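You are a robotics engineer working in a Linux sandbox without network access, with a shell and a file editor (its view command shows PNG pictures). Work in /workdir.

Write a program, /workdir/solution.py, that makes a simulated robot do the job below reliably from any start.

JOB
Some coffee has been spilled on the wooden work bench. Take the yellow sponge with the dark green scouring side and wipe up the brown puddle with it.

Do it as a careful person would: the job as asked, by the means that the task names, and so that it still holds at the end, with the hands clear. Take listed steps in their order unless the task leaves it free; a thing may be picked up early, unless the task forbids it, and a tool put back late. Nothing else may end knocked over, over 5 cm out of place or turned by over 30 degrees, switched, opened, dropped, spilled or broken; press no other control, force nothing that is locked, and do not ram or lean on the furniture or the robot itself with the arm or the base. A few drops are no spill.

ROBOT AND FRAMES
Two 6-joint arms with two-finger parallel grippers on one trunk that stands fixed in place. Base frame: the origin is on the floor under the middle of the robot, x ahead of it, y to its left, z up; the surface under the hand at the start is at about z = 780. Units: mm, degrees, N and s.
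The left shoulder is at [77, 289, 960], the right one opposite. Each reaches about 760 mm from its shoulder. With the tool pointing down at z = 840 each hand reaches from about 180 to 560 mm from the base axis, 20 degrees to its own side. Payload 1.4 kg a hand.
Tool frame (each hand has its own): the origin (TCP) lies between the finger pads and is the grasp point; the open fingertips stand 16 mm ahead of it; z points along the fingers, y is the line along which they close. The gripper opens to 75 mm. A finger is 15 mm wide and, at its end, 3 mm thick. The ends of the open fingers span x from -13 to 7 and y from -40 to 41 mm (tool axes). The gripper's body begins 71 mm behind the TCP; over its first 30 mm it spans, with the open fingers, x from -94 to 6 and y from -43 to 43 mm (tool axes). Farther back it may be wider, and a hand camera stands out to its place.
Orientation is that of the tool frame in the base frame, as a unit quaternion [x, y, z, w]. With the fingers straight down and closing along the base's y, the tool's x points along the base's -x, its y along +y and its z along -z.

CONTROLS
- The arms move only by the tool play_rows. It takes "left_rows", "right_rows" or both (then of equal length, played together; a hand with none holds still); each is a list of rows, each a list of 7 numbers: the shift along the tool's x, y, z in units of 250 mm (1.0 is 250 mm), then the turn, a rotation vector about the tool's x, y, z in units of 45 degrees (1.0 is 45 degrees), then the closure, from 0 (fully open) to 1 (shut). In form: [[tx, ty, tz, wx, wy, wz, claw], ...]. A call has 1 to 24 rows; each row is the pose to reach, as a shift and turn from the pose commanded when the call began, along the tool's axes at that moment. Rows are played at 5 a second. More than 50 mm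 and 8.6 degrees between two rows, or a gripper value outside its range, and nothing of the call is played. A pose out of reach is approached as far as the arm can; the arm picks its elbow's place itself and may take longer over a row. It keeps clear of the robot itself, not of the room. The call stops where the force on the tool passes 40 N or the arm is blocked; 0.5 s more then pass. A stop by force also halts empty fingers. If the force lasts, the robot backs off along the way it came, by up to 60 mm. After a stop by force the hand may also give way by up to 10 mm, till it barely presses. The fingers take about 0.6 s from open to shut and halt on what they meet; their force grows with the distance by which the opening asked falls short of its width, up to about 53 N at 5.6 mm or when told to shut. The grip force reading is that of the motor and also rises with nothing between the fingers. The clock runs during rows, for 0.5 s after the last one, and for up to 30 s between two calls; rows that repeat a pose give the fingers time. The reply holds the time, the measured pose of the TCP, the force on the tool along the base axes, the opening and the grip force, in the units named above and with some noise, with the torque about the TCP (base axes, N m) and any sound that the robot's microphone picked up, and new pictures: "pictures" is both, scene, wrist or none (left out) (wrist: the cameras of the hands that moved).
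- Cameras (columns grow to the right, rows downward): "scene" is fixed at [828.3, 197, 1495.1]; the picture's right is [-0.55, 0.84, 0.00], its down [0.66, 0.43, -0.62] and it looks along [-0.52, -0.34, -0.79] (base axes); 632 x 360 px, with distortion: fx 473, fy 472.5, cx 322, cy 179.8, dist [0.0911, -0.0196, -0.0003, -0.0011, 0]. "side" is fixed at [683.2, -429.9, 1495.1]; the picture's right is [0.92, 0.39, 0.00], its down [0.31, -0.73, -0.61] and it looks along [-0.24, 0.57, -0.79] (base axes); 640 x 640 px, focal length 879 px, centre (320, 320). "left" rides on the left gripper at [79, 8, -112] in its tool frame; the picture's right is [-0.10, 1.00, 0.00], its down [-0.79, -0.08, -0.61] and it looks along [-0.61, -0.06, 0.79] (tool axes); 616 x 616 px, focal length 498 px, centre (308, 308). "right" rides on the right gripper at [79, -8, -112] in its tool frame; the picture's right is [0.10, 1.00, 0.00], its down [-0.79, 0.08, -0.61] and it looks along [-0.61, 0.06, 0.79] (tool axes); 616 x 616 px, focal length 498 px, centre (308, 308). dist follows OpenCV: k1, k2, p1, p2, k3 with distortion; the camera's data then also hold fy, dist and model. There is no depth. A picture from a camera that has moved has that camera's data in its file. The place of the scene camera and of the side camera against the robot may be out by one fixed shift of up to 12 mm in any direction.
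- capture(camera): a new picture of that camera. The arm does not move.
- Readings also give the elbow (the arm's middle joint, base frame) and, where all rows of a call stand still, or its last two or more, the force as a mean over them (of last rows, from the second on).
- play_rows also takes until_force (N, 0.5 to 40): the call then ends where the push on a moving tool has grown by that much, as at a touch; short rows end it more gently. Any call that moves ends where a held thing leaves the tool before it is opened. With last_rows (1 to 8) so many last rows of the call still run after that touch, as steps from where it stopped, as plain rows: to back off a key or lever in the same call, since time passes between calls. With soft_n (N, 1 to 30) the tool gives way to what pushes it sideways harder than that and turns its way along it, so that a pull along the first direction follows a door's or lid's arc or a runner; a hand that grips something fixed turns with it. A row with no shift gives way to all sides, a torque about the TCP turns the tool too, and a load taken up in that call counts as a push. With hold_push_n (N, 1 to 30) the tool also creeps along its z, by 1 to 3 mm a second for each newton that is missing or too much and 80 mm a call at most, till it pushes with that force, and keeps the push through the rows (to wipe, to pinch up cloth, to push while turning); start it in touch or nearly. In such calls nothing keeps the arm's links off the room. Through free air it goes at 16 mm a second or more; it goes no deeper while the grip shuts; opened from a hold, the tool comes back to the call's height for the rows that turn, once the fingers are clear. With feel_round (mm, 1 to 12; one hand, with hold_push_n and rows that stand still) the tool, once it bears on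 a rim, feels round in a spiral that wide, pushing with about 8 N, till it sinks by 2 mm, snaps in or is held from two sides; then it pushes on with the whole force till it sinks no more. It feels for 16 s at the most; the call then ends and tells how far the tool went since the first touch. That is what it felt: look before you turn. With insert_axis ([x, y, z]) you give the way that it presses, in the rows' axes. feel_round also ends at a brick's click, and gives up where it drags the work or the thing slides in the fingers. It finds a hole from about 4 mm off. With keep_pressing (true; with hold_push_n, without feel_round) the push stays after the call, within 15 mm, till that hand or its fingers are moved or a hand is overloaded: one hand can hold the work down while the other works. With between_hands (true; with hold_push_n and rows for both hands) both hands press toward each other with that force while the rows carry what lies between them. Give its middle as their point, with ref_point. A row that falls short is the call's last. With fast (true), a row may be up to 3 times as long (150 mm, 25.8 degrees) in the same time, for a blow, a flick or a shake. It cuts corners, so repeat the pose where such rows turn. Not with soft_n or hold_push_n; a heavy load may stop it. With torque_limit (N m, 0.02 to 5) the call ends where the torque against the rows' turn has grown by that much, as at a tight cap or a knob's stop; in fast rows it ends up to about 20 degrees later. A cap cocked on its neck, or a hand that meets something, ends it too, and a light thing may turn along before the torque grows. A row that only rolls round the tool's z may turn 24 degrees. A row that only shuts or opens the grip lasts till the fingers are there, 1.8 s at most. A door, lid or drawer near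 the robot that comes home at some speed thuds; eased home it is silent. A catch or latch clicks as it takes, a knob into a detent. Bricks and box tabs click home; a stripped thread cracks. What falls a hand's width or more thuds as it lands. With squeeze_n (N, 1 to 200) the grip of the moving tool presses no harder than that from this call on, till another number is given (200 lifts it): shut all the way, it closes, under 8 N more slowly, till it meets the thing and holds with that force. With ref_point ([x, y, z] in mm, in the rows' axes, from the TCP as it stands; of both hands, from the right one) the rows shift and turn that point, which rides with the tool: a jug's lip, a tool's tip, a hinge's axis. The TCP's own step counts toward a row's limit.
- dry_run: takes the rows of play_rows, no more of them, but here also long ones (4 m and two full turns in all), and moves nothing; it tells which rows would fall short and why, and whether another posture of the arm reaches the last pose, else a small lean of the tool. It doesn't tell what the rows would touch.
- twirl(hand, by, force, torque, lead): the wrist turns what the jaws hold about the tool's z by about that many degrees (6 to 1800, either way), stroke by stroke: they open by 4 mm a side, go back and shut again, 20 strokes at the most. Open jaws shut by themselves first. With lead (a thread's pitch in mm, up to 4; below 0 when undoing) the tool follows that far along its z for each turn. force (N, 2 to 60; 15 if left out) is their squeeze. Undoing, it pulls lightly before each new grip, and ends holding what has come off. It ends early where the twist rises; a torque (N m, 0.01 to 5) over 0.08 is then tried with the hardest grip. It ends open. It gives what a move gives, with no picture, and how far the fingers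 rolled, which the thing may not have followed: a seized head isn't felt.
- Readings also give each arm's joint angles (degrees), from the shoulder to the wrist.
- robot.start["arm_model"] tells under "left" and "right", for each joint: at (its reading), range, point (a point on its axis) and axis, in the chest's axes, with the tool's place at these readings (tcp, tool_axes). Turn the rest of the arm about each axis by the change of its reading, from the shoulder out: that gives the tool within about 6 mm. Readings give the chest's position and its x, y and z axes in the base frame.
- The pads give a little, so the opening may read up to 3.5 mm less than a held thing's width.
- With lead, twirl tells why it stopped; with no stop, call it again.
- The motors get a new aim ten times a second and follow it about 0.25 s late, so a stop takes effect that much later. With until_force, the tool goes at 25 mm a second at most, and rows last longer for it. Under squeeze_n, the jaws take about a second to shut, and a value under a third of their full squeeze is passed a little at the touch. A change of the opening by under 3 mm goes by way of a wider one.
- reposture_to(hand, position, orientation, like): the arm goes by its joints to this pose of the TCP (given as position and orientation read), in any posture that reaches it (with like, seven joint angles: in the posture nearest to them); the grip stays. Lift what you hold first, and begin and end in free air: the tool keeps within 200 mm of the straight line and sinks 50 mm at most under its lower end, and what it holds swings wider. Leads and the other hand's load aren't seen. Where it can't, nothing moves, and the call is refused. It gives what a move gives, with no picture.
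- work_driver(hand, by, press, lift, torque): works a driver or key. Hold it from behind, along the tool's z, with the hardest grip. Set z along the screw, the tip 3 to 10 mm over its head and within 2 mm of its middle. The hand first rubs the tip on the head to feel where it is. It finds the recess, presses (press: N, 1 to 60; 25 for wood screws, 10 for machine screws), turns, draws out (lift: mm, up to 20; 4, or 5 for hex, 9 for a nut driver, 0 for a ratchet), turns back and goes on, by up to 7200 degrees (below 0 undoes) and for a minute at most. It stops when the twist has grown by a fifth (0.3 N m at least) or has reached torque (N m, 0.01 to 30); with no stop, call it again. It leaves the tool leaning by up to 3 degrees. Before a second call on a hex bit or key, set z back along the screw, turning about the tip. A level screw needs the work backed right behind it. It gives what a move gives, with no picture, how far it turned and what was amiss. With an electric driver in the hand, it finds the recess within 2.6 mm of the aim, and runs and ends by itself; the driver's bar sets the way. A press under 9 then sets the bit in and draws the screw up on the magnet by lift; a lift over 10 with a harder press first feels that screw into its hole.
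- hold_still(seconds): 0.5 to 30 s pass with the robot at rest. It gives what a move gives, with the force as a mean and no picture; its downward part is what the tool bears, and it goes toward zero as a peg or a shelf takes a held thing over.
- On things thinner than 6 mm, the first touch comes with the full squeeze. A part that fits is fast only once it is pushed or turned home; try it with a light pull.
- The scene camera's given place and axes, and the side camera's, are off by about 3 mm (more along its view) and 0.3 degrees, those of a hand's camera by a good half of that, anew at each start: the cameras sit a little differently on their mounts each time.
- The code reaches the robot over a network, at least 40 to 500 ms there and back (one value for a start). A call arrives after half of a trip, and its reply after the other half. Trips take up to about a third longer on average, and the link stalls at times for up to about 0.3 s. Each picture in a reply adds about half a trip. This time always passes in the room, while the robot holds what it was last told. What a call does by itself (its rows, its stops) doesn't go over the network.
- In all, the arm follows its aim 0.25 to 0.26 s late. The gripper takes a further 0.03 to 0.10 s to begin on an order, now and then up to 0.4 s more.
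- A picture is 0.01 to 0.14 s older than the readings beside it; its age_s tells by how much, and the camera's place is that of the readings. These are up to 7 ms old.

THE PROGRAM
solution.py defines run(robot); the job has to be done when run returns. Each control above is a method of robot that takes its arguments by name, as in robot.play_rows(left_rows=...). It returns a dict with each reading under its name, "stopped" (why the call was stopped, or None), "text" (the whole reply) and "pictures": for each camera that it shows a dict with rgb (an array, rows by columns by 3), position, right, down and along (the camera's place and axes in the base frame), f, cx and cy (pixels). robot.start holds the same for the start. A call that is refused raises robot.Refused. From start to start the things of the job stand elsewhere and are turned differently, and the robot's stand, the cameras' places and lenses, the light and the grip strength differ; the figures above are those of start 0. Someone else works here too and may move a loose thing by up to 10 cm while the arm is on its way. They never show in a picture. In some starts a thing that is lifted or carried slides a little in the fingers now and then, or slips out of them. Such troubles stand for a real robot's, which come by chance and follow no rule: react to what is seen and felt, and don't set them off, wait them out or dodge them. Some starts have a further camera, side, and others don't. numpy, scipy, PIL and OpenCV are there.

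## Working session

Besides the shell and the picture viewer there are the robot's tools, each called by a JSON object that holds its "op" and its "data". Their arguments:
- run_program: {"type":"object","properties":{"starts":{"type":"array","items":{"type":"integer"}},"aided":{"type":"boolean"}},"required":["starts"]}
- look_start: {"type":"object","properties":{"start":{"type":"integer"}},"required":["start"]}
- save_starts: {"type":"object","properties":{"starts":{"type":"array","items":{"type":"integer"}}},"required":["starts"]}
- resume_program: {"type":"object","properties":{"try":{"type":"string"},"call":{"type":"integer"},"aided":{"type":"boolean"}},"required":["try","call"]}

Start 0 reads:
time: 0.0
left_position: [312.1, 114.5, 968.8]
left_orientation: [0.002, 1.0, -0.003, -0.001]
left_force: [-0.8, 0.4, 0.4]
left_torque: [0.02, -0.01, 0.03]
left_finger_gap: 75.1
left_grip_force: 0.1
left_joint angles: [31.9, 16.9, 0.0, 87.6, 75.4, 89.7, 31.7]
left_elbow: [141.4, 247.9, 1212.6]
right_position: [335.4, -202.9, 968.6]
right_orientation: [-0.001, 1.0, 0.003, -0.007]
right_force: [-0.7, -0.5, -1.0]
right_torque: [0.03, 0.01, -0.02]
right_finger_gap: 75.1
right_grip_force: 0.1
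right_joint angles: [16.7, 14.2, 0.0, 91.4, 75.1, 89.5, 16.6]
right_elbow: [141.5, -275.9, 1215.4]
chest position: [-0.0, 0.1, 960.1]
chest axes: [[1.0, -0.0002, 0.0], [0.0002, 1.0, 0.0], [0.0, 0.0, 1.0]]
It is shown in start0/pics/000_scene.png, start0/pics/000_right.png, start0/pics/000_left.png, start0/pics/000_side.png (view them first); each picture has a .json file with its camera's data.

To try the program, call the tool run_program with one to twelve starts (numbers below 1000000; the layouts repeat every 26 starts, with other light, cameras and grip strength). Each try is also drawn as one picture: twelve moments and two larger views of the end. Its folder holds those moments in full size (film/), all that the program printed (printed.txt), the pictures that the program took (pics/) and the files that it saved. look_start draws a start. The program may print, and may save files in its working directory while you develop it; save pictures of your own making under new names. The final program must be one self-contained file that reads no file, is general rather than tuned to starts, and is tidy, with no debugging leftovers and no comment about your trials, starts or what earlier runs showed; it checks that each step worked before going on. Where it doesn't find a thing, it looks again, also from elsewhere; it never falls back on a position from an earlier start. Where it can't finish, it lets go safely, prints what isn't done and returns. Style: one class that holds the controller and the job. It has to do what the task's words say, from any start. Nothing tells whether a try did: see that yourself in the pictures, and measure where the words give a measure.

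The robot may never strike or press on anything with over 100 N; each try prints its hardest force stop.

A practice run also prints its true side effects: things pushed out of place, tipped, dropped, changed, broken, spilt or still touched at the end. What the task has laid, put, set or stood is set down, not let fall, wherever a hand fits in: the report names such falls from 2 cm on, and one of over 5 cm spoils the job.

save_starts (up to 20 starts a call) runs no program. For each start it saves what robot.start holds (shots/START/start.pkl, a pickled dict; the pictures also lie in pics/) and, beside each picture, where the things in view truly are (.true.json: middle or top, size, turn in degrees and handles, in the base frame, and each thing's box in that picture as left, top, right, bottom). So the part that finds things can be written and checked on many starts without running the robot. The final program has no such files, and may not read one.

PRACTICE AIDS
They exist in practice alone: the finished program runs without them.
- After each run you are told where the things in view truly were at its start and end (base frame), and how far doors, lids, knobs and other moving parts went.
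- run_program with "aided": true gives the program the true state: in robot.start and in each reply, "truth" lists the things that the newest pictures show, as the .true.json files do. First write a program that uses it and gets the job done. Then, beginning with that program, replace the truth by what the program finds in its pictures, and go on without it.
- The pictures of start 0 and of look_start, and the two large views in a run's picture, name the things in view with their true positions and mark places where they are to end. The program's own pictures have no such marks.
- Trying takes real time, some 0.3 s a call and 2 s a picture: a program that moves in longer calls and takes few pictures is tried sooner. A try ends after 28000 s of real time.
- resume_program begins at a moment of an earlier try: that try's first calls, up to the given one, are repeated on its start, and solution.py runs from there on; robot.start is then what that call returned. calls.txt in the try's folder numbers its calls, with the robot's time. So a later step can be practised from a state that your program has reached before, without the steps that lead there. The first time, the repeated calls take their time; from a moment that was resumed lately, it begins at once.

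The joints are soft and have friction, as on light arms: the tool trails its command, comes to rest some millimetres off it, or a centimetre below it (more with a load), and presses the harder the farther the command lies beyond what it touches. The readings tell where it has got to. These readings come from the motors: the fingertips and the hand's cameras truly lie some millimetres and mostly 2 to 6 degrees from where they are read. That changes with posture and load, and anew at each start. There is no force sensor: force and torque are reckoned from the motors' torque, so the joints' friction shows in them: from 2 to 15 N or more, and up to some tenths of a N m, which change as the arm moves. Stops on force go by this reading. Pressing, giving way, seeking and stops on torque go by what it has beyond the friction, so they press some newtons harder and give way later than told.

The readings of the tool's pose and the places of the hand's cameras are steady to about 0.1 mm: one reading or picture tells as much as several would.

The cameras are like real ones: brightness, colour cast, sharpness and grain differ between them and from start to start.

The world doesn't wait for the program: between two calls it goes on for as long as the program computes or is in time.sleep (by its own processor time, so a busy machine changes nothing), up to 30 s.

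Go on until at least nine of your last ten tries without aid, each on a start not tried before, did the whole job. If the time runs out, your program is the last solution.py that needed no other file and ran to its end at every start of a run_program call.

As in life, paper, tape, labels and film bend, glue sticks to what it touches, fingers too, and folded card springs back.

```bash
cd /workdir; ls -laR . | head -50; cat start0/pics/*.json
```

```text
.:
total 16
drwxr-xr-x  4 agent agent 4096 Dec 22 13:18 .
drwxr-xr-x 22 root  root  4096 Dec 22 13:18 ..
drwxr-xr-x  2 agent agent 4096 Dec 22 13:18 pics
drwxr-xr-x  3 agent agent 4096 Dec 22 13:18 start0

./pics:
total 8
drwxr-xr-x 2 agent agent 4096 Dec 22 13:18 .
drwxr-xr-x 4 agent agent 4096 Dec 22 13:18 ..

./start0:
total 12
drwxr-xr-x 3 agent agent 4096 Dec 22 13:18 .
drwxr-xr-x 4 agent agent 4096 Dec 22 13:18 ..
drwxr-xr-x 2 agent agent 4096 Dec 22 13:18 pics

./start0/pics:
total 1812
drwxr-xr-x 2 agent agent   4096 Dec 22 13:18 .
drwxr-xr-x 3 agent agent   4096 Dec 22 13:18 ..
-rw-r--r-- 1 agent agent    198 Jan  1  1970 000_left.json
-rw-r--r-- 1 agent agent 421730 Jan  1  1970 000_left.png
-rw-r--r-- 1 agent agent    197 Jan  1  1970 000_right.json
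-rw-r--r-- 1 agent agent 474468 Jan  1  1970 000_right.png
-rw-r--r-- 1 agent agent    275 Jan  1  1970 000_scene.json
-rw-r--r-- 1 agent agent 326466 Jan  1  1970 000_scene.png
-rw-r--r-- 1 agent agent    192 Jan  1  1970 000_side.json
-rw-r--r-- 1 agent agent 604789 Jan  1  1970 000_side.png
{"position": [234.2, 122.4, 1081.2], "right": [0.1026, 0.9948, -0.0048], "down": [0.7871, -0.0783, 0.6119], "along": [0.6083, -0.0665, -0.7909], "f": 498.2, "cx": 308.0, "cy": 308.0, "age_s": 0.083}{"position": [258.4, -211.1, 1081.5], "right": [-0.0973, 0.9952, 0.0065], "down": [0.7945, 0.0737, 0.6028], "along": [0.5995, 0.0639, -0.7978], "f": 498.2, "cx": 308.0, "cy": 308.0, "age_s": 0.099}{"position": [828.3, 197.0, 1495.1], "right": [-0.5481, 0.8364, 0.0], "down": [0.659, 0.4318, -0.6159], "along": [-0.5151, -0.3376, -0.7878], "f": 473.0, "cx": 322.0, "cy": 179.8, "fy": 472.5, "dist": [0.0911, -0.0196, -0.0003, -0.0011, 0], "model": "radial", "age_s": 0.113}{"position": [683.2, -429.9, 1495.1], "right": [0.92, 0.392, 0.0], "down": [0.3091, -0.7254, -0.615], "along": [-0.2411, 0.5658, -0.7885], "f": 879.2, "cx": 320.0, "cy": 320.0, "age_s": 0.107}
```

View /workdir/start0/pics/000_scene.png

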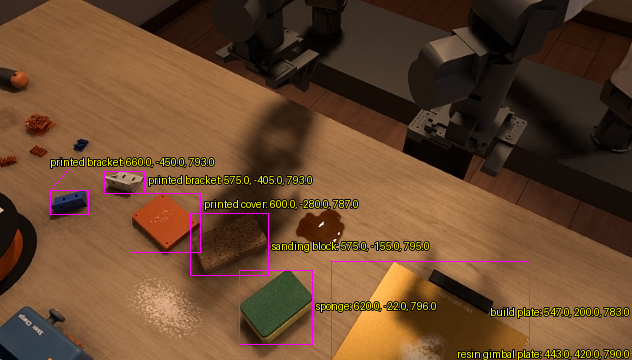

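View /workdir/start0/pics/000_right.png

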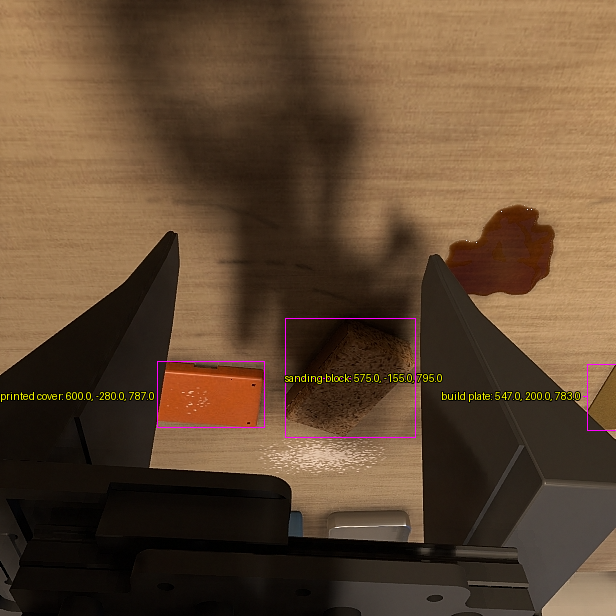

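View /workdir/start0/pics/000_left.png

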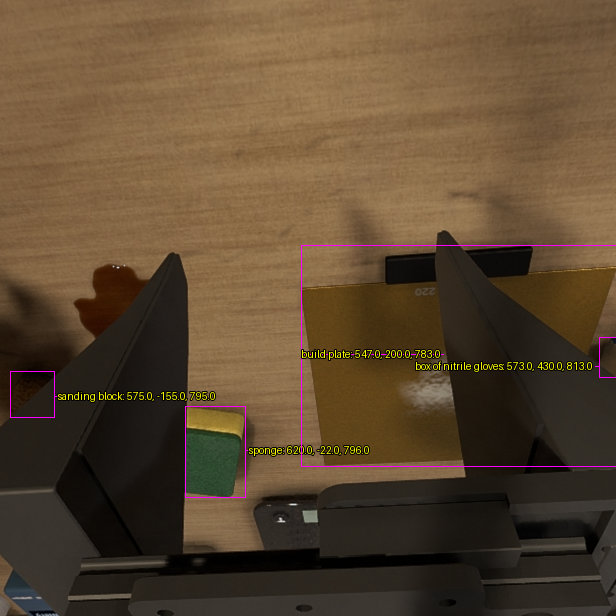

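View /workdir/start0/pics/000_side.png

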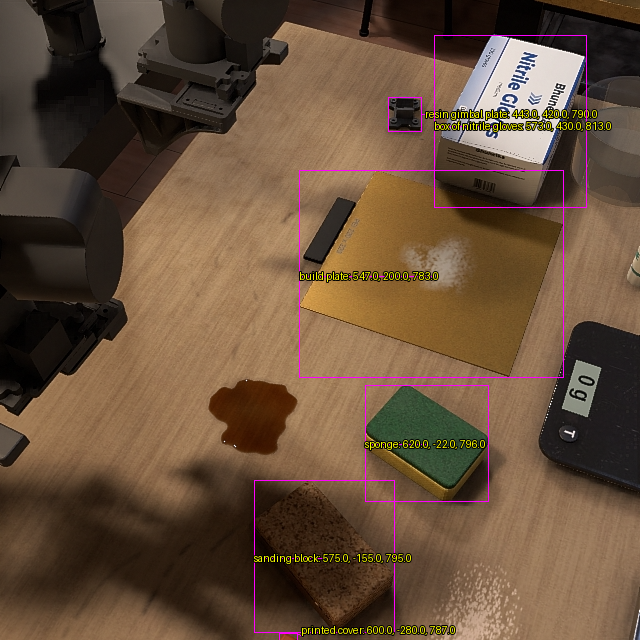

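{"op": "save_starts", "data": {"starts": [0,1,2,3,4,5,6,7,8,9,10,11,12,13,14,15,16,17,18,19]}}

```text
shots/0: start.pkl, pics/000_scene.true.json, pics/000_right.true.json, pics/000_left.true.json, pics/000_side.true.json
shots/1: start.pkl, pics/000_scene.true.json, pics/000_right.true.json, pics/000_left.true.json, pics/000_side.true.json
shots/2: start.pkl, pics/000_scene.true.json, pics/000_right.true.json, pics/000_left.true.json, pics/000_side.true.json
shots/3: start.pkl, pics/000_scene.true.json, pics/000_right.true.json, pics/000_left.true.json, pics/000_side.true.json
shots/4: start.pkl, pics/000_scene.true.json, pics/000_right.true.json, pics/000_left.true.json, pics/000_side.true.json
shots/5: start.pkl, pics/000_scene.true.json, pics/000_right.true.json, pics/000_left.true.json, pics/000_side.true.json
shots/6: start.pkl, pics/000_scene.true.json, pics/000_right.true.json, pics/000_left.true.json, pics/000_side.true.json
shots/7: start.pkl, pics/000_scene.true.json, pics/000_right.true.json, pics/000_left.true.json, pics/000_side.true.json
shots/8: start.pkl, pics/000_scene.true.json, pics/000_right.true.json, pics/000_left.true.json, pics/000_side.true.json
shots/9: start.pkl, pics/000_scene.true.json, pics/000_right.true.json, pics/000_left.true.json, pics/000_side.true.json
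shots/10: start.pkl, pics/000_scene.true.json, pics/000_right.true.json, pics/000_left.true.json, pics/000_side.true.json
shots/11: start.pkl, pics/000_scene.true.json, pics/000_right.true.json, pics/000_left.true.json, pics/000_side.true.json
shots/12: start.pkl, pics/000_scene.true.json, pics/000_right.true.json, pics/000_left.true.json, pics/000_side.true.json
shots/13: start.pkl, pics/000_scene.true.json, pics/000_right.true.json, pics/000_left.true.json, pics/000_side.true.json
shots/14: start.pkl, pics/000_scene.true.json, pics/000_right.true.json, pics/000_left.true.json, pics/000_side.true.json
shots/15: start.pkl, pics/000_scene.true.json, pics/000_right.true.json, pics/000_left.true.json, pics/000_side.true.json
shots/16: start.pkl, pics/000_scene.true.json, pics/000_right.true.json, pics/000_left.true.json, pics/000_side.true.json
shots/17: start.pkl, pics/000_scene.true.json, pics/000_right.true.json, pics/000_left.true.json, pics/000_side.true.json
shots/18: start.pkl, pics/000_scene.true.json, pics/000_right.true.json, pics/000_left.true.json, pics/000_side.true.json
shots/19: start.pkl, pics/000_scene.true.json, pics/000_right.true.json, pics/000_left.true.json, pics/000_side.true.json
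```

{"op": "save_starts", "data": {"starts": [20,21,22,23,24,25,26,27,28,29,30,31,32,33,34,35,36,37,38,39]}}

```text
shots/20: start.pkl, pics/000_scene.true.json, pics/000_right.true.json, pics/000_left.true.json, pics/000_side.true.json
shots/21: start.pkl, pics/000_scene.true.json, pics/000_right.true.json, pics/000_left.true.json, pics/000_side.true.json
shots/22: start.pkl, pics/000_scene.true.json, pics/000_right.true.json, pics/000_left.true.json, pics/000_side.true.json
shots/23: start.pkl, pics/000_scene.true.json, pics/000_right.true.json, pics/000_left.true.json, pics/000_side.true.json
shots/24: start.pkl, pics/000_scene.true.json, pics/000_right.true.json, pics/000_left.true.json, pics/000_side.true.json
shots/25: start.pkl, pics/000_scene.true.json, pics/000_right.true.json, pics/000_left.true.json, pics/000_side.true.json
shots/26: start.pkl, pics/000_scene.true.json, pics/000_right.true.json, pics/000_left.true.json, pics/000_side.true.json
shots/27: start.pkl, pics/000_scene.true.json, pics/000_right.true.json, pics/000_left.true.json, pics/000_side.true.json
shots/28: start.pkl, pics/000_scene.true.json, pics/000_right.true.json, pics/000_left.true.json, pics/000_side.true.json
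shots/29: start.pkl, pics/000_scene.true.json, pics/000_right.true.json, pics/000_left.true.json, pics/000_side.true.json
shots/30: start.pkl, pics/000_scene.true.json, pics/000_right.true.json, pics/000_left.true.json, pics/000_side.true.json
shots/31: start.pkl, pics/000_scene.true.json, pics/000_right.true.json, pics/000_left.true.json, pics/000_side.true.json
shots/32: start.pkl, pics/000_scene.true.json, pics/000_right.true.json, pics/000_left.true.json, pics/000_side.true.json
shots/33: start.pkl, pics/000_scene.true.json, pics/000_right.true.json, pics/000_left.true.json, pics/000_side.true.json
shots/34: start.pkl, pics/000_scene.true.json, pics/000_right.true.json, pics/000_left.true.json, pics/000_side.true.json
shots/35: start.pkl, pics/000_scene.true.json, pics/000_right.true.json, pics/000_left.true.json, pics/000_side.true.json
shots/36: start.pkl, pics/000_scene.true.json, pics/000_right.true.json, pics/000_left.true.json, pics/000_side.true.json
shots/37: start.pkl, pics/000_scene.true.json, pics/000_right.true.json, pics/000_left.true.json, pics/000_side.true.json
shots/38: start.pkl, pics/000_scene.true.json, pics/000_right.true.json, pics/000_left.true.json, pics/000_side.true.json
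shots/39: start.pkl, pics/000_scene.true.json, pics/000_right.true.json, pics/000_left.true.json, pics/000_side.true.json
```

```bash
cd /workdir; ls shots/0 shots/0/pics shots/1/pics; cat shots/0/pics/000_scene.true.json; echo; python3 -c "
import pickle
d=pickle.load(open('shots/0/start.pkl','rb'))
for k,v in d.items():
    if k=='pictures':
        for c,p in v.items(): print(c,{a:(b if a!='rgb' else b.shape) for a,b in p.items()})
    else: print(k,v)
"; nproc; free -g; python3 -c "import cv2,scipy,numpy;print(cv2.__version__,scipy.__version__,numpy.__version__)"; pip list 2>/dev/null
```

```text
shots/0:
pics
start.pkl

shots/0/pics:
000_left.json
000_left.png
000_left.true.json
000_right.json
000_right.png
000_right.true.json
000_scene.json
000_scene.png
000_scene.true.json
000_side.json
000_side.png
000_side.true.json

shots/1/pics:
000_left.json
000_left.png
000_left.true.json
000_right.json
000_right.png
000_right.true.json
000_scene.json
000_scene.png
000_scene.true.json
000_side.json
000_side.png
000_side.true.json
{"time_s": 0.0, "things": [{"name": "sponge", "centre": [620.0, -22.0, 796.0], "corners": [[671.0, -6.0, 783.0], [585.0, 19.0, 783.0], [569.0, -39.0, 797.0], [655.0, -63.0, 809.0]], "top_z": 812.0, "box": [239, 270, 312, 344]}, {"name": "sanding block", "centre": [575.0, -155.0, 795.0], "size": [110.0, 62.0, 30.0], "yaw": -28.0, "tilt": 0, "foot_top_z": [780.0, 810.0], "box": [190, 213, 268, 275]}, {"name": "build plate", "centre": [547.0, 200.0, 783.0], "size": [224.0, 247.0, 6.0], "yaw": -90.0, "tilt": 0, "foot_top_z": [780.0, 786.0], "box": [331, 261, 529, 363]}, {"name": "printed cover", "centre": [600.0, -280.0, 787.0], "size": [100.0, 70.0, 14.0], "yaw": -98.0, "tilt": 0, "foot_top_z": [780.0, 794.0], "box": [131, 193, 200, 252]}, {"name": "printed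 bracket", "centre": [575.0, -405.0, 793.0], "size": [50.0, 36.0, 26.0], "yaw": -75.0, "tilt": 0, "foot_top_z": [780.0, 806.0], "box": [104, 171, 144, 193]}, {"name": "resin gimbal plate", "centre": [443.0, 420.0, 790.0], "size": [54.0, 40.0, 20.0], "yaw": -70.0, "tilt": 0, "foot_top_z": [780.0, 800.0], "box": [585, 361, 599, 365]}, {"name": "box of nitrile gloves", "centre": [573.0, 430.0, 813.0], "size": [215.0, 122.0, 66.0], "yaw": -90.0, "tilt": 0, "foot_top_z": [780.0, 846.0]}, {"name": "printed bracket", "centre": [660.0, -450.0, 793.0], "size": [50.0, 36.0, 26.0], "yaw": -35.0, "tilt": 0, "foot_top_z": [780.0, 806.0], "box": [50, 190, 88, 214]}]}
stopped None
text time: 0.0
left_position: [312.1, 114.5, 968.8]
left_orientation: [0.002, 1.0, -0.003, -0.001]
left_force: [-0.8, 0.4, 0.4]
left_torque: [0.02, -0.01, 0.03]
left_finger_gap: 75.1
left_grip_force: 0.1
left_joint angles: [31.9, 16.9, 0.0, 87.6, 75.4, 89.7, 31.7]
left_elbow: [141.4, 247.9, 1212.6]
right_position: [335.4, -202.9, 968.6]
right_orientation: [-0.001, 1.0, 0.003, -0.007]
right_force: [-0.7, -0.5, -1.0]
right_torque: [0.03, 0.01, -0.02]
right_finger_gap: 75.1
right_grip_force: 0.1
right_joint angles: [16.7, 14.2, 0.0, 91.4, 75.1, 89.5, 16.6]
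right_elbow: [141.5, -275.9, 1215.4]
chest position: [-0.0, 0.1, 960.1]
chest axes: [[1.0, -0.0002, 0.0], [0.0002, 1.0, 0.0], [0.0, 0.0, 1.0]]
time 0.0
left_position [312.1, 114.5, 968.8]
left_orientation [0.002, 1.0, -0.003, -0.001]
left_force [-0.8, 0.4, 0.4]
left_torque [0.02, -0.01, 0.03]
left_finger_gap 75.1
left_grip_force 0.1
left_joint angles [31.9, 16.9, 0.0, 87.6, 75.4, 89.7, 31.7]
left_elbow [141.4, 247.9, 1212.6]
right_position [335.4, -202.9, 968.6]
right_orientation [-0.001, 1.0, 0.003, -0.007]
right_force [-0.7, -0.5, -1.0]
right_torque [0.03, 0.01, -0.02]
right_finger_gap 75.1
right_grip_force 0.1
right_joint angles [16.7, 14.2, 0.0, 91.4, 75.1, 89.5, 16.6]
right_elbow [141.5, -275.9, 1215.4]
chest position [-0.0, 0.1, 960.1]
chest axes [[1.0, -0.0002, 0.0], [0.0002, 1.0, 0.0], [0.0, 0.0, 1.0]]
scene {'position': array([ 828.3,  197. , 1495.1]), 'right': array([-0.5481,  0.8364,  0.    ]), 'down': array([ 0.659 ,  0.4318, -0.6159]), 'along': array([-0.5151, -0.3376, -0.7878]), 'f': 473.0, 'cx': 322.0, 'cy': 179.8, 'fy': 472.5, 'dist': array([ 0.0911, -0.0196, -0.0003, -0.0011,  0.    ]), 'model': 'radial', 'age_s': 0.113, 'rgb': (360, 632, 3)}
right {'position': array([ 258.4, -211.1, 1081.5]), 'right': array([-0.0973,  0.9952,  0.0065]), 'down': array([0.7945, 0.0737, 0.6028]), 'along': array([ 0.5995,  0.0639, -0.7978]), 'f': 498.2, 'cx': 308.0, 'cy': 308.0, 'age_s': 0.099, 'rgb': (616, 616, 3)}
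left {'position': array([ 234.2,  122.4, 1081.2]), 'right': array([ 0.1026,  0.9948, -0.0048]), 'down': array([ 0.7871, -0.0783,  0.6119]), 'along': array([ 0.6083, -0.0665, -0.7909]), 'f': 498.2, 'cx': 308.0, 'cy': 308.0, 'age_s': 0.083, 'rgb': (616, 616, 3)}
side {'position': array([ 683.2, -429.9, 1495.1]), 'right': array([0.92 , 0.392, 0.   ]), 'down': array([ 0.3091, -0.7254, -0.615 ]), 'along': array([-0.2411,  0.5658, -0.7885]), 'f': 879.2, 'cx': 320.0, 'cy': 320.0, 'age_s': 0.107, 'rgb': (640, 640, 3)}
arm_model {'left': {'at': [31.9, 16.94, 0.0, 87.59, 75.39, 89.66, 31.7], 'range': [[-148.0, 173.0], [-88.0, 118.0], [0.0, 0.0], [2.0, 175.0], [-88.0, 88.0], [2.0, 178.0], [-118.0, 118.0]], 'point': [[60.0, 300.0, -40.9], [77.0, 289.4, 0.0], [77.0, 289.4, 0.0], [142.3, 248.8, 252.5], [356.4, 115.5, 249.1], [390.0, 94.6, 175.2], [356.4, 115.2, 139.8]], 'axis': [[0.0, 0.0, -1.0], [0.5284, 0.849, 0.0], [0.0, 0.0, 0.0], [0.5284, 0.849, 0.0], [0.5284, 0.849, 0.0], [0.849, -0.5284, 0.0013], [0.002, 0.0058, 1.0]], 'slides': [False, False, False, False, False, False, False], 'tcp': [312.2, 114.6, 8.9], 'tool_axes': [[-1.0, 0.0035, 0.002], [0.0035, 1.0, -0.0058], [-0.002, -0.0058, -1.0]]}, 'right': {'at': [16.7, 14.17, 0.0, 91.39, 75.11, 89.53, 16.61], 'range': [[-148.0, 173.0], [-88.0, 118.0], [0.0, 0.0], [2.0, 175.0], [-88.0, 88.0], [2.0, 178.0], [-118.0, 118.0]], 'point': [[60.0, -300.0, -40.9], [79.1, -294.2, 0.0], [79.1, -294.2, 0.0], [141.1, -275.6, 256.0], [382.5, -203.2, 248.0], [419.5, -192.1, 173.6], [381.2, -203.3, 138.7]], 'axis': [[0.0, 0.0, 1.0], [-0.2874, 0.9578, 0.0], [0.0, 0.0, 0.0], [-0.2874, 0.9578, 0.0], [-0.2874, 0.9578, 0.0], [-0.9577, -0.2874, 0.0118], [-0.0137, 0.0045, -0.9999]], 'slides': [False, False, False, False, False, False, False], 'tcp': [335.4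, -202.8, 8.4], 'tool_axes': [[-0.9999, -0.0016, 0.0137], [-0.0015, 1.0, 0.0045], [-0.0137, 0.0045, -0.9999]]}}
2
               total        used        free      shared  buff/cache   available
Mem:               3           0           3           0           0           3
Swap:              0           0           0
4.12.0 1.16.1 2.3.5
```

```bash
cd /workdir; cat > summ.py <<'E'
import pickle,json,glob,numpy as np
for s in range(40):
    d=pickle.load(open(f'shots/{s}/start.pkl','rb'))
    th={}
    for f in glob.glob(f'shots/{s}/pics/*.true.json'):
        for t in json.load(open(f))['things']: th.setdefault(t['name'],t)
    sp=th.get('sponge')
    c=np.array(sp['corners'])
    print(s,list(d['pictures']),d['left_position'],d['right_position'],d['chest position'],d['pictures']['scene']['position'],d['pictures']['scene']['rgb'].shape,d['pictures']['scene']['f'])
    print('    ',{k:v for k,v in sp.items() if k!='box'}, [k for k in th if k!='sponge'] if s<3 else len(th))
E
python3 summ.py
cat > mont.py <<'E'
import pickle,sys,numpy as np,cv2
cam=sys.argv[1]; a,b=int(sys.argv[2]),int(sys.argv[3]); W=int(sys.argv[4]); H=int(sys.argv[5]); n=int(sys.argv[6])
ims=[]
for s in range(a,b):
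    d=pickle.load(open(f'shots/{s}/start.pkl','rb'))
    im=d['pictures'][cam]['rgb'][:,:,::-1] if cam in d['pictures'] else np.zeros((H,W,3),np.uint8)
    im=cv2.resize(im,(W,H),interpolation=cv2.INTER_AREA); cv2.putText(im,str(s),(5,25),0,0.8,(0,255,255),2); ims.append(im)
while len(ims)%n: ims.append(ims[0]*0)
cv2.imwrite(f'pics/m_{cam}_{a}.png',np.vstack([np.hstack(ims[i:i+n]) for i in range(0,len(ims),n)]))
E
python3 mont.py scene 0 12 632 360 3; python3 mont.py scene 12 27 632 360 3
```

```text
0 ['scene', 'right', 'left', 'side'] [312.1, 114.5, 968.8] [335.4, -202.9, 968.6] [-0.0, 0.1, 960.1] [ 828.3  197.  1495.1] (360, 632, 3) 473.0
     {'name': 'sponge', 'centre': [620.0, -22.0, 796.0], 'corners': [[671.0, -6.0, 783.0], [585.0, 19.0, 783.0], [569.0, -39.0, 797.0], [655.0, -63.0, 809.0]], 'top_z': 812.0} ['sanding block', 'build plate', 'printed cover', 'printed bracket', 'resin gimbal plate', 'box of nitrile gloves']
1 ['scene', 'right', 'left', 'side'] [303.6, 138.4, 997.9] [302.7, -142.0, 968.7] [0.2, -0.1, 960.3] [ 727.2  500.8 1397.1] (360, 632, 3) 473.0
     {'name': 'sponge', 'centre': [619.0, 28.0, 796.0], 'corners': [[672.0, 35.0, 783.0], [592.0, 75.0, 797.0], [566.0, 21.0, 783.0], [646.0, -19.0, 783.0]], 'top_z': 812.0} ['sanding block', 'printed cover', 'printed bracket', 'build plate', 'support offcut', 'resin gimbal plate', 'charger mode dial', 'charger start button']
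2 ['scene', 'right', 'left', 'side'] [310.3, 123.0, 1004.8] [304.3, -134.9, 968.7] [0.2, 0.0, 960.1] [ 905.2  369.  1412.7] (360, 632, 3) 473.0
     {'name': 'sponge', 'centre': [661.0, -44.0, 796.0], 'corners': [[714.0, -33.0, 783.0], [630.0, 0.0, 783.0], [608.0, -56.0, 797.0], [692.0, -88.0, 809.0]], 'top_z': 812.0} ['sanding block', 'printed cover', 'build plate', 'printed bracket', 'resin gimbal plate', 'support offcut']
3 ['scene', 'right', 'left', 'side'] [310.5, 125.5, 968.3] [296.3, -153.4, 968.5] [0.2, -0.2, 960.1] [ 924.7  372.4 1330. ] (360, 632, 3) 473.0
     {'name': 'sponge', 'centre': [634.0, -41.0, 796.0], 'corners': [[679.0, -71.0, 797.0], [679.0, -11.0, 783.0], [589.0, -12.0, 783.0], [589.0, -72.0, 783.0]], 'top_z': 812.0} 8
4 ['scene', 'right', 'left', 'side'] [317.5, 98.8, 969.1] [300.2, -145.8, 968.3] [0.1, 0.0, 960.0] [ 765.8  389.7 1524.6] (360, 632, 3) 473.0
     {'name': 'sponge', 'centre': [698.0, -59.0, 796.0], 'corners': [[747.0, -81.0, 797.0], [737.0, -22.0, 783.0], [649.0, -38.0, 783.0], [659.0, -97.0, 783.0]], 'top_z': 812.0} 8
5 ['scene', 'right', 'left', 'side'] [263.8, 76.5, 1005.1] [297.8, -150.7, 968.7] [0.0, -0.0, 960.0] [ 864.6  375.2 1340. ] (360, 632, 3) 473.0
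     {'name': 'sponge', 'centre': [618.0, -50.0, 796.0], 'corners': [[668.0, -70.0, 809.0], [656.0, -12.0, 783.0], [568.0, -30.0, 783.0], [580.0, -89.0, 783.0]], 'top_z': 812.0} 5
6 ['scene', 'right', 'left', 'side'] [268.3, 47.4, 991.8] [347.1, -190.3, 968.6] [-0.0, 0.0, 959.9] [ 837.2  -98.9 1474.5] (360, 632, 3) 424.9
     {'name': 'sponge', 'centre': [543.0, -33.0, 796.0], 'corners': [[594.0, -16.0, 809.0], [547.0, 21.0, 797.0], [492.0, -50.0, 783.0], [540.0, -87.0, 797.0]], 'top_z': 812.0} 7
7 ['scene', 'right', 'left', 'side'] [263.2, 60.6, 992.4] [330.8, -215.1, 968.4] [-0.0, 0.1, 960.0] [ 911.5  -15.7 1402.4] (360, 632, 3) 434.4
     {'name': 'sponge', 'centre': [548.0, -46.0, 796.0], 'corners': [[601.0, -39.0, 783.0], [521.0, 0.0, 783.0], [495.0, -53.0, 783.0], [575.0, -93.0, 797.0]], 'top_z': 812.0} 6
8 ['scene', 'right', 'left', 'side'] [307.7, 128.3, 968.9] [266.8, -68.6, 996.3] [0.1, 0.0, 960.0] [ 125.9  593.6 1352.9] (360, 632, 3) 473.0
     {'name': 'sponge', 'centre': [573.0, 52.0, 796.0], 'corners': [[608.0, 93.0, 809.0], [549.0, 100.0, 783.0], [538.0, 11.0, 783.0], [597.0, 4.0, 797.0]], 'top_z': 812.0} 8
9 ['scene', 'right', 'left', 'side'] [307.2, 127.6, 969.1] [249.3, -108.7, 1023.0] [0.1, -0.1, 960.1] [1005.2  198.  1299.8] (360, 632, 3) 473.0
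     {'name': 'sponge', 'centre': [589.0, -2.0, 796.0], 'corners': [[641.0, 12.0, 783.0], [556.0, 40.0, 809.0], [537.0, -16.0, 783.0], [622.0, -45.0, 783.0]], 'top_z': 812.0} 5
10 ['scene', 'right', 'left', 'side'] [296.0, 155.7, 991.8] [295.7, -151.3, 1024.5] [0.0, -0.0, 960.0] [ 847.1  347.7 1372.2] (360, 632, 3) 473.0
     {'name': 'sponge', 'centre': [566.0, 24.0, 796.0], 'corners': [[618.0, 10.0, 783.0], [599.0, 67.0, 783.0], [514.0, 38.0, 797.0], [533.0, -19.0, 783.0]], 'top_z': 812.0} 6
11 ['scene', 'right', 'left', 'side'] [317.9, 101.0, 968.6] [293.0, -158.2, 1025.4] [0.1, 0.1, 959.9] [ 757.3 -182.7 1516.9] (360, 632, 3) 429.3
     {'name': 'sponge', 'centre': [537.0, -42.0, 796.0], 'corners': [[587.0, -23.0, 797.0], [500.0, -3.0, 809.0], [487.0, -61.0, 783.0], [574.0, -81.0, 783.0]], 'top_z': 812.0} 9
12 ['scene', 'right', 'left', 'side'] [314.9, 110.7, 969.5] [310.8, -132.2, 972.2] [0.1, -0.2, 960.1] [1018.4  193.1 1775.8] (360, 632, 3) 473.0
     {'name': 'sponge', 'centre': [568.0, 26.0, 796.0], 'corners': [[615.0, 0.0, 783.0], [610.0, 60.0, 797.0], [521.0, 51.0, 809.0], [526.0, -8.0, 783.0]], 'top_z': 812.0} 9
13 ['scene', 'right', 'left', 'side'] [305.8, 124.6, 969.2] [316.3, -108.4, 968.4] [-0.1, 0.0, 960.1] [ 914.5   97.8 1331.3] (360, 632, 3) 454.1
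     {'name': 'sponge', 'centre': [507.0, 32.0, 796.0], 'corners': [[552.0, 3.0, 783.0], [551.0, 63.0, 783.0], [462.0, 61.0, 797.0], [463.0, 1.0, 783.0]], 'top_z': 812.0} 9
14 ['scene', 'right', 'left', 'side'] [308.8, 124.0, 968.7] [254.6, -95.8, 1010.1] [0.0, -0.1, 960.1] [ 915.   155.7 1476.1] (360, 632, 3) 440.5
     {'name': 'sponge', 'centre': [633.0, 23.0, 796.0], 'corners': [[687.0, 28.0, 783.0], [649.0, 74.0, 783.0], [579.0, 18.0, 797.0], [617.0, -29.0, 783.0]], 'top_z': 812.0} 5
15 ['scene', 'right', 'left', 'side'] [318.6, 106.4, 968.9] [313.8, -239.1, 968.3] [0.1, -0.0, 960.1] [1072.1  236.3 1363.6] (360, 632, 3) 473.0
     {'name': 'sponge', 'centre': [711.0, -147.0, 796.0], 'corners': [[764.0, -139.0, 797.0], [683.0, -101.0, 809.0], [658.0, -155.0, 783.0], [739.0, -193.0, 783.0]], 'top_z': 812.0} 7
16 ['scene', 'right', 'left', 'side'] [313.2, 111.9, 969.2] [297.5, -147.5, 1025.4] [0.1, 0.2, 960.1] [ 949.6  128.5 1383.7] (360, 632, 3) 460.4
     {'name': 'sponge', 'centre': [579.0, -45.0, 796.0], 'corners': [[624.0, -75.0, 783.0], [624.0, -16.0, 783.0], [534.0, -15.0, 809.0], [534.0, -75.0, 783.0]], 'top_z': 812.0} 8
17 ['scene', 'right', 'left', 'side'] [298.3, 147.2, 968.5] [305.7, -128.1, 968.3] [0.1, 0.1, 960.0] [ 905.9   17.6 1384.4] (360, 632, 3) 447.6
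     {'name': 'sponge', 'centre': [524.0, 47.0, 796.0], 'corners': [[577.0, 37.0, 809.0], [554.0, 92.0, 783.0], [471.0, 57.0, 783.0], [495.0, 2.0, 797.0]], 'top_z': 812.0} 6
18 ['scene', 'right', 'left', 'side'] [313.2, 112.9, 969.0] [333.4, -205.8, 968.3] [-0.1, -0.0, 960.2] [ 8.9940e+02 -1.2000e+00  1.3877e+03] (360, 632, 3) 432.1
     {'name': 'sponge', 'centre': [524.0, -11.0, 796.0], 'corners': [[571.0, 15.0, 783.0], [482.0, 23.0, 797.0], [477.0, -37.0, 783.0], [566.0, -45.0, 783.0]], 'top_z': 812.0} 10
19 ['scene', 'right', 'left', 'side'] [321.1, 94.3, 968.9] [302.4, -140.0, 968.9] [0.0, 0.0, 960.0] [ 204.7 -633.7 1365.2] (360, 632, 3) 473.0
     {'name': 'sponge', 'centre': [675.0, -92.0, 796.0], 'corners': [[720.0, -121.0, 797.0], [685.0, -39.0, 809.0], [630.0, -63.0, 783.0], [665.0, -145.0, 783.0]], 'top_z': 812.0} 6
20 ['scene', 'right', 'left', 'side'] [318.9, 91.2, 969.3] [282.0, -178.9, 998.0] [-0.1, -0.1, 960.3] [ 127.8 -577.9 1295.7] (360, 632, 3) 473.0
     {'name': 'sponge', 'centre': [575.0, -62.0, 796.0], 'corners': [[626.0, -43.0, 797.0], [538.0, -23.0, 783.0], [524.0, -81.0, 797.0], [612.0, -102.0, 809.0]], 'top_z': 812.0} 5
21 ['scene', 'right', 'left', 'side'] [320.4, 98.1, 968.5] [300.9, -144.8, 968.3] [-0.1, -0.1, 960.0] [ 825.3 -373.2 1376.3] (360, 632, 3) 473.0
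     {'name': 'sponge', 'centre': [560.0, -4.0, 796.0], 'corners': [[608.0, -29.0, 797.0], [601.0, 31.0, 783.0], [512.0, 20.0, 783.0], [519.0, -39.0, 783.0]], 'top_z': 812.0} 7
22 ['scene', 'right', 'left', 'side'] [269.6, 44.8, 993.3] [306.2, -247.7, 968.4] [0.0, -0.2, 959.9] [ 814.5  229.6 1399.5] (360, 632, 3) 473.0
     {'name': 'sponge', 'centre': [556.0, -75.0, 796.0], 'corners': [[609.0, -65.0, 783.0], [526.0, -30.0, 783.0], [503.0, -86.0, 783.0], [586.0, -120.0, 797.0]], 'top_z': 812.0} 6
23 ['scene', 'right', 'left', 'side'] [306.5, 125.0, 999.8] [300.2, -143.8, 1019.7] [-0.1, -0.0, 960.0] [ 897.7   -4.8 1455.7] (360, 632, 3) 433.5
     {'name': 'sponge', 'centre': [593.0, -9.0, 796.0], 'corners': [[628.0, 32.0, 783.0], [568.0, 39.0, 797.0], [558.0, -50.0, 809.0], [618.0, -57.0, 783.0]], 'top_z': 812.0} 6
24 ['scene', 'right', 'left', 'side'] [312.1, 111.1, 969.3] [300.0, -144.6, 968.0] [0.1, -0.0, 959.9] [ 766.2  421.2 1484.1] (360, 632, 3) 473.0
     {'name': 'sponge', 'centre': [671.0, -71.0, 796.0], 'corners': [[715.0, -102.0, 783.0], [683.0, -19.0, 797.0], [627.0, -40.0, 783.0], [660.0, -124.0, 783.0]], 'top_z': 812.0} 7
25 ['scene', 'right', 'left', 'side'] [282.5, 429.8, 966.6] [346.2, -250.9, 1000.0] [-0.1, -0.1, 959.9] [1025.1  375.9 1414.9] (360, 632, 3) 473.0
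     {'name': 'sponge', 'centre': [592.0, -53.0, 796.0], 'corners': [[644.0, -38.0, 809.0], [598.0, 1.0, 783.0], [540.0, -68.0, 783.0], [586.0, -107.0, 797.0]], 'top_z': 812.0} 7
26 ['scene', 'right', 'left', 'side'] [305.9, 131.2, 1004.4] [300.6, -139.0, 1012.3] [-0.0, 0.2, 960.0] [ 876.  -449.7 1301.5] (360, 632, 3) 473.0
     {'name': 'sponge', 'centre': [620.0, -22.0, 796.0], 'corners': [[671.0, -6.0, 783.0], [585.0, 19.0, 783.0], [569.0, -39.0, 797.0], [655.0, -63.0, 809.0]], 'top_z': 812.0} 6
27 ['scene', 'right', 'left', 'side'] [348.4, 186.7, 968.8] [305.0, -138.0, 968.9] [-0.1, -0.1, 959.9] [ 773.  -438.9 1412.8] (360, 632, 3) 473.0
     {'name': 'sponge', 'centre': [619.0, 28.0, 796.0], 'corners': [[672.0, 35.0, 783.0], [592.0, 75.0, 797.0], [566.0, 21.0, 783.0], [646.0, -19.0, 783.0]], 'top_z': 812.0} 9
28 ['scene', 'right', 'left', 'side'] [309.1, 128.7, 968.2] [343.1, -194.6, 968.8] [-0.1, -0.0, 960.3] [ 855.7 -462.7 1410.1] (360, 632, 3) 473.0
     {'name': 'sponge', 'centre': [661.0, -44.0, 796.0], 'corners': [[714.0, -33.0, 783.0], [630.0, 0.0, 783.0], [608.0, -56.0, 797.0], [692.0, -88.0, 809.0]], 'top_z': 812.0} 8
29 ['scene', 'right', 'left', 'side'] [314.3, 115.8, 968.3] [279.9, -180.3, 1024.6] [0.1, 0.1, 960.0] [ 700.4 -444.8 1495.6] (360, 632, 3) 473.0
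     {'name': 'sponge', 'centre': [634.0, -41.0, 796.0], 'corners': [[679.0, -71.0, 797.0], [679.0, -11.0, 783.0], [589.0, -12.0, 783.0], [589.0, -72.0, 783.0]], 'top_z': 812.0} 9
30 ['scene', 'right', 'left', 'side'] [263.7, 66.6, 993.2] [341.5, -196.7, 968.4] [-0.1, -0.1, 959.9] [ 868.  -280.5 1559.9] (360, 632, 3) 390.4
     {'name': 'sponge', 'centre': [698.0, -59.0, 796.0], 'corners': [[747.0, -81.0, 797.0], [737.0, -22.0, 783.0], [649.0, -38.0, 783.0], [659.0, -97.0, 783.0]], 'top_z': 812.0} 7
31 ['scene', 'right', 'left', 'side'] [282.2, 432.6, 996.9] [332.7, -212.6, 998.7] [-0.1, 0.0, 959.9] [ 989.2  538.8 1353.7] (360, 632, 3) 473.0
     {'name': 'sponge', 'centre': [618.0, -50.0, 796.0], 'corners': [[668.0, -70.0, 809.0], [656.0, -12.0, 783.0], [568.0, -30.0, 783.0], [580.0, -89.0, 783.0]], 'top_z': 812.0} 6
32 ['scene', 'right', 'left', 'side'] [316.8, 101.3, 969.0] [291.0, -163.8, 1026.3] [0.1, -0.1, 960.1] [ 872.1  -53.6 1449.4] (360, 632, 3) 431.7
     {'name': 'sponge', 'centre': [543.0, -33.0, 796.0], 'corners': [[594.0, -16.0, 809.0], [547.0, 21.0, 797.0], [492.0, -50.0, 783.0], [540.0, -87.0, 797.0]], 'top_z': 812.0} 9
33 ['scene', 'right', 'left', 'side'] [322.1, 91.2, 970.1] [317.3, -234.3, 1023.1] [-0.2, -0.1, 960.1] [ 738.3 -536.8 1341.5] (360, 632, 3) 473.0
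     {'name': 'sponge', 'centre': [548.0, -46.0, 796.0], 'corners': [[601.0, -39.0, 783.0], [521.0, 0.0, 783.0], [495.0, -53.0, 783.0], [575.0, -93.0, 797.0]], 'top_z': 812.0} 8
34 ['scene', 'right', 'left', 'side'] [286.5, 170.5, 1019.3] [305.8, -130.4, 968.2] [0.1, 0.1, 959.8] [ 815.3  -15.3 1515.4] (360, 632, 3) 396.0
     {'name': 'sponge', 'centre': [573.0, 52.0, 796.0], 'corners': [[608.0, 93.0, 809.0], [549.0, 100.0, 783.0], [538.0, 11.0, 783.0], [597.0, 4.0, 797.0]], 'top_z': 812.0} 10
35 ['scene', 'right', 'left', 'side'] [305.6, 132.0, 1012.3] [300.7, -144.3, 968.2] [0.0, -0.0, 960.2] [ 923.4  407.1 1788.7] (360, 632, 3) 473.0
     {'name': 'sponge', 'centre': [589.0, -2.0, 796.0], 'corners': [[641.0, 12.0, 783.0], [556.0, 40.0, 809.0], [537.0, -16.0, 783.0], [622.0, -45.0, 783.0]], 'top_z': 812.0} 6
36 ['scene', 'right', 'left', 'side'] [341.1, 198.9, 968.7] [298.6, -143.9, 1013.9] [-0.1, 0.0, 960.1] [ 863.1 -287.8 1376.1] (360, 632, 3) 463.8
     {'name': 'sponge', 'centre': [566.0, 24.0, 796.0], 'corners': [[618.0, 10.0, 783.0], [599.0, 67.0, 783.0], [514.0, 38.0, 797.0], [533.0, -19.0, 783.0]], 'top_z': 812.0} 7
37 ['scene', 'right', 'left', 'side'] [316.6, 95.1, 968.5] [291.5, -162.2, 1023.9] [0.3, 0.1, 960.1] [ 838.1 -362.6 1359.5] (360, 632, 3) 473.0
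     {'name': 'sponge', 'centre': [537.0, -42.0, 796.0], 'corners': [[587.0, -23.0, 797.0], [500.0, -3.0, 809.0], [487.0, -61.0, 783.0], [574.0, -81.0, 783.0]], 'top_z': 812.0} 8
38 ['scene', 'right', 'left', 'side'] [310.2, 123.7, 970.2] [301.1, -144.4, 968.7] [0.1, 0.3, 959.9] [ 916.9   74.6 1413.7] (360, 632, 3) 429.5
     {'name': 'sponge', 'centre': [568.0, 26.0, 796.0], 'corners': [[615.0, 0.0, 783.0], [610.0, 60.0, 797.0], [521.0, 51.0, 809.0], [526.0, -8.0, 783.0]], 'top_z': 812.0} 9
39 ['scene', 'right', 'left', 'side'] [312.7, 108.6, 969.2] [307.1, -128.8, 968.4] [0.1, 0.1, 960.0] [ 909.9   33.2 1347. ] (360, 632, 3) 446.8
     {'name': 'sponge', 'centre': [507.0, 32.0, 796.0], 'corners': [[552.0, 3.0, 783.0], [551.0, 63.0, 783.0], [462.0, 61.0, 797.0], [463.0, 1.0, 783.0]], 'top_z': 812.0} 8
```

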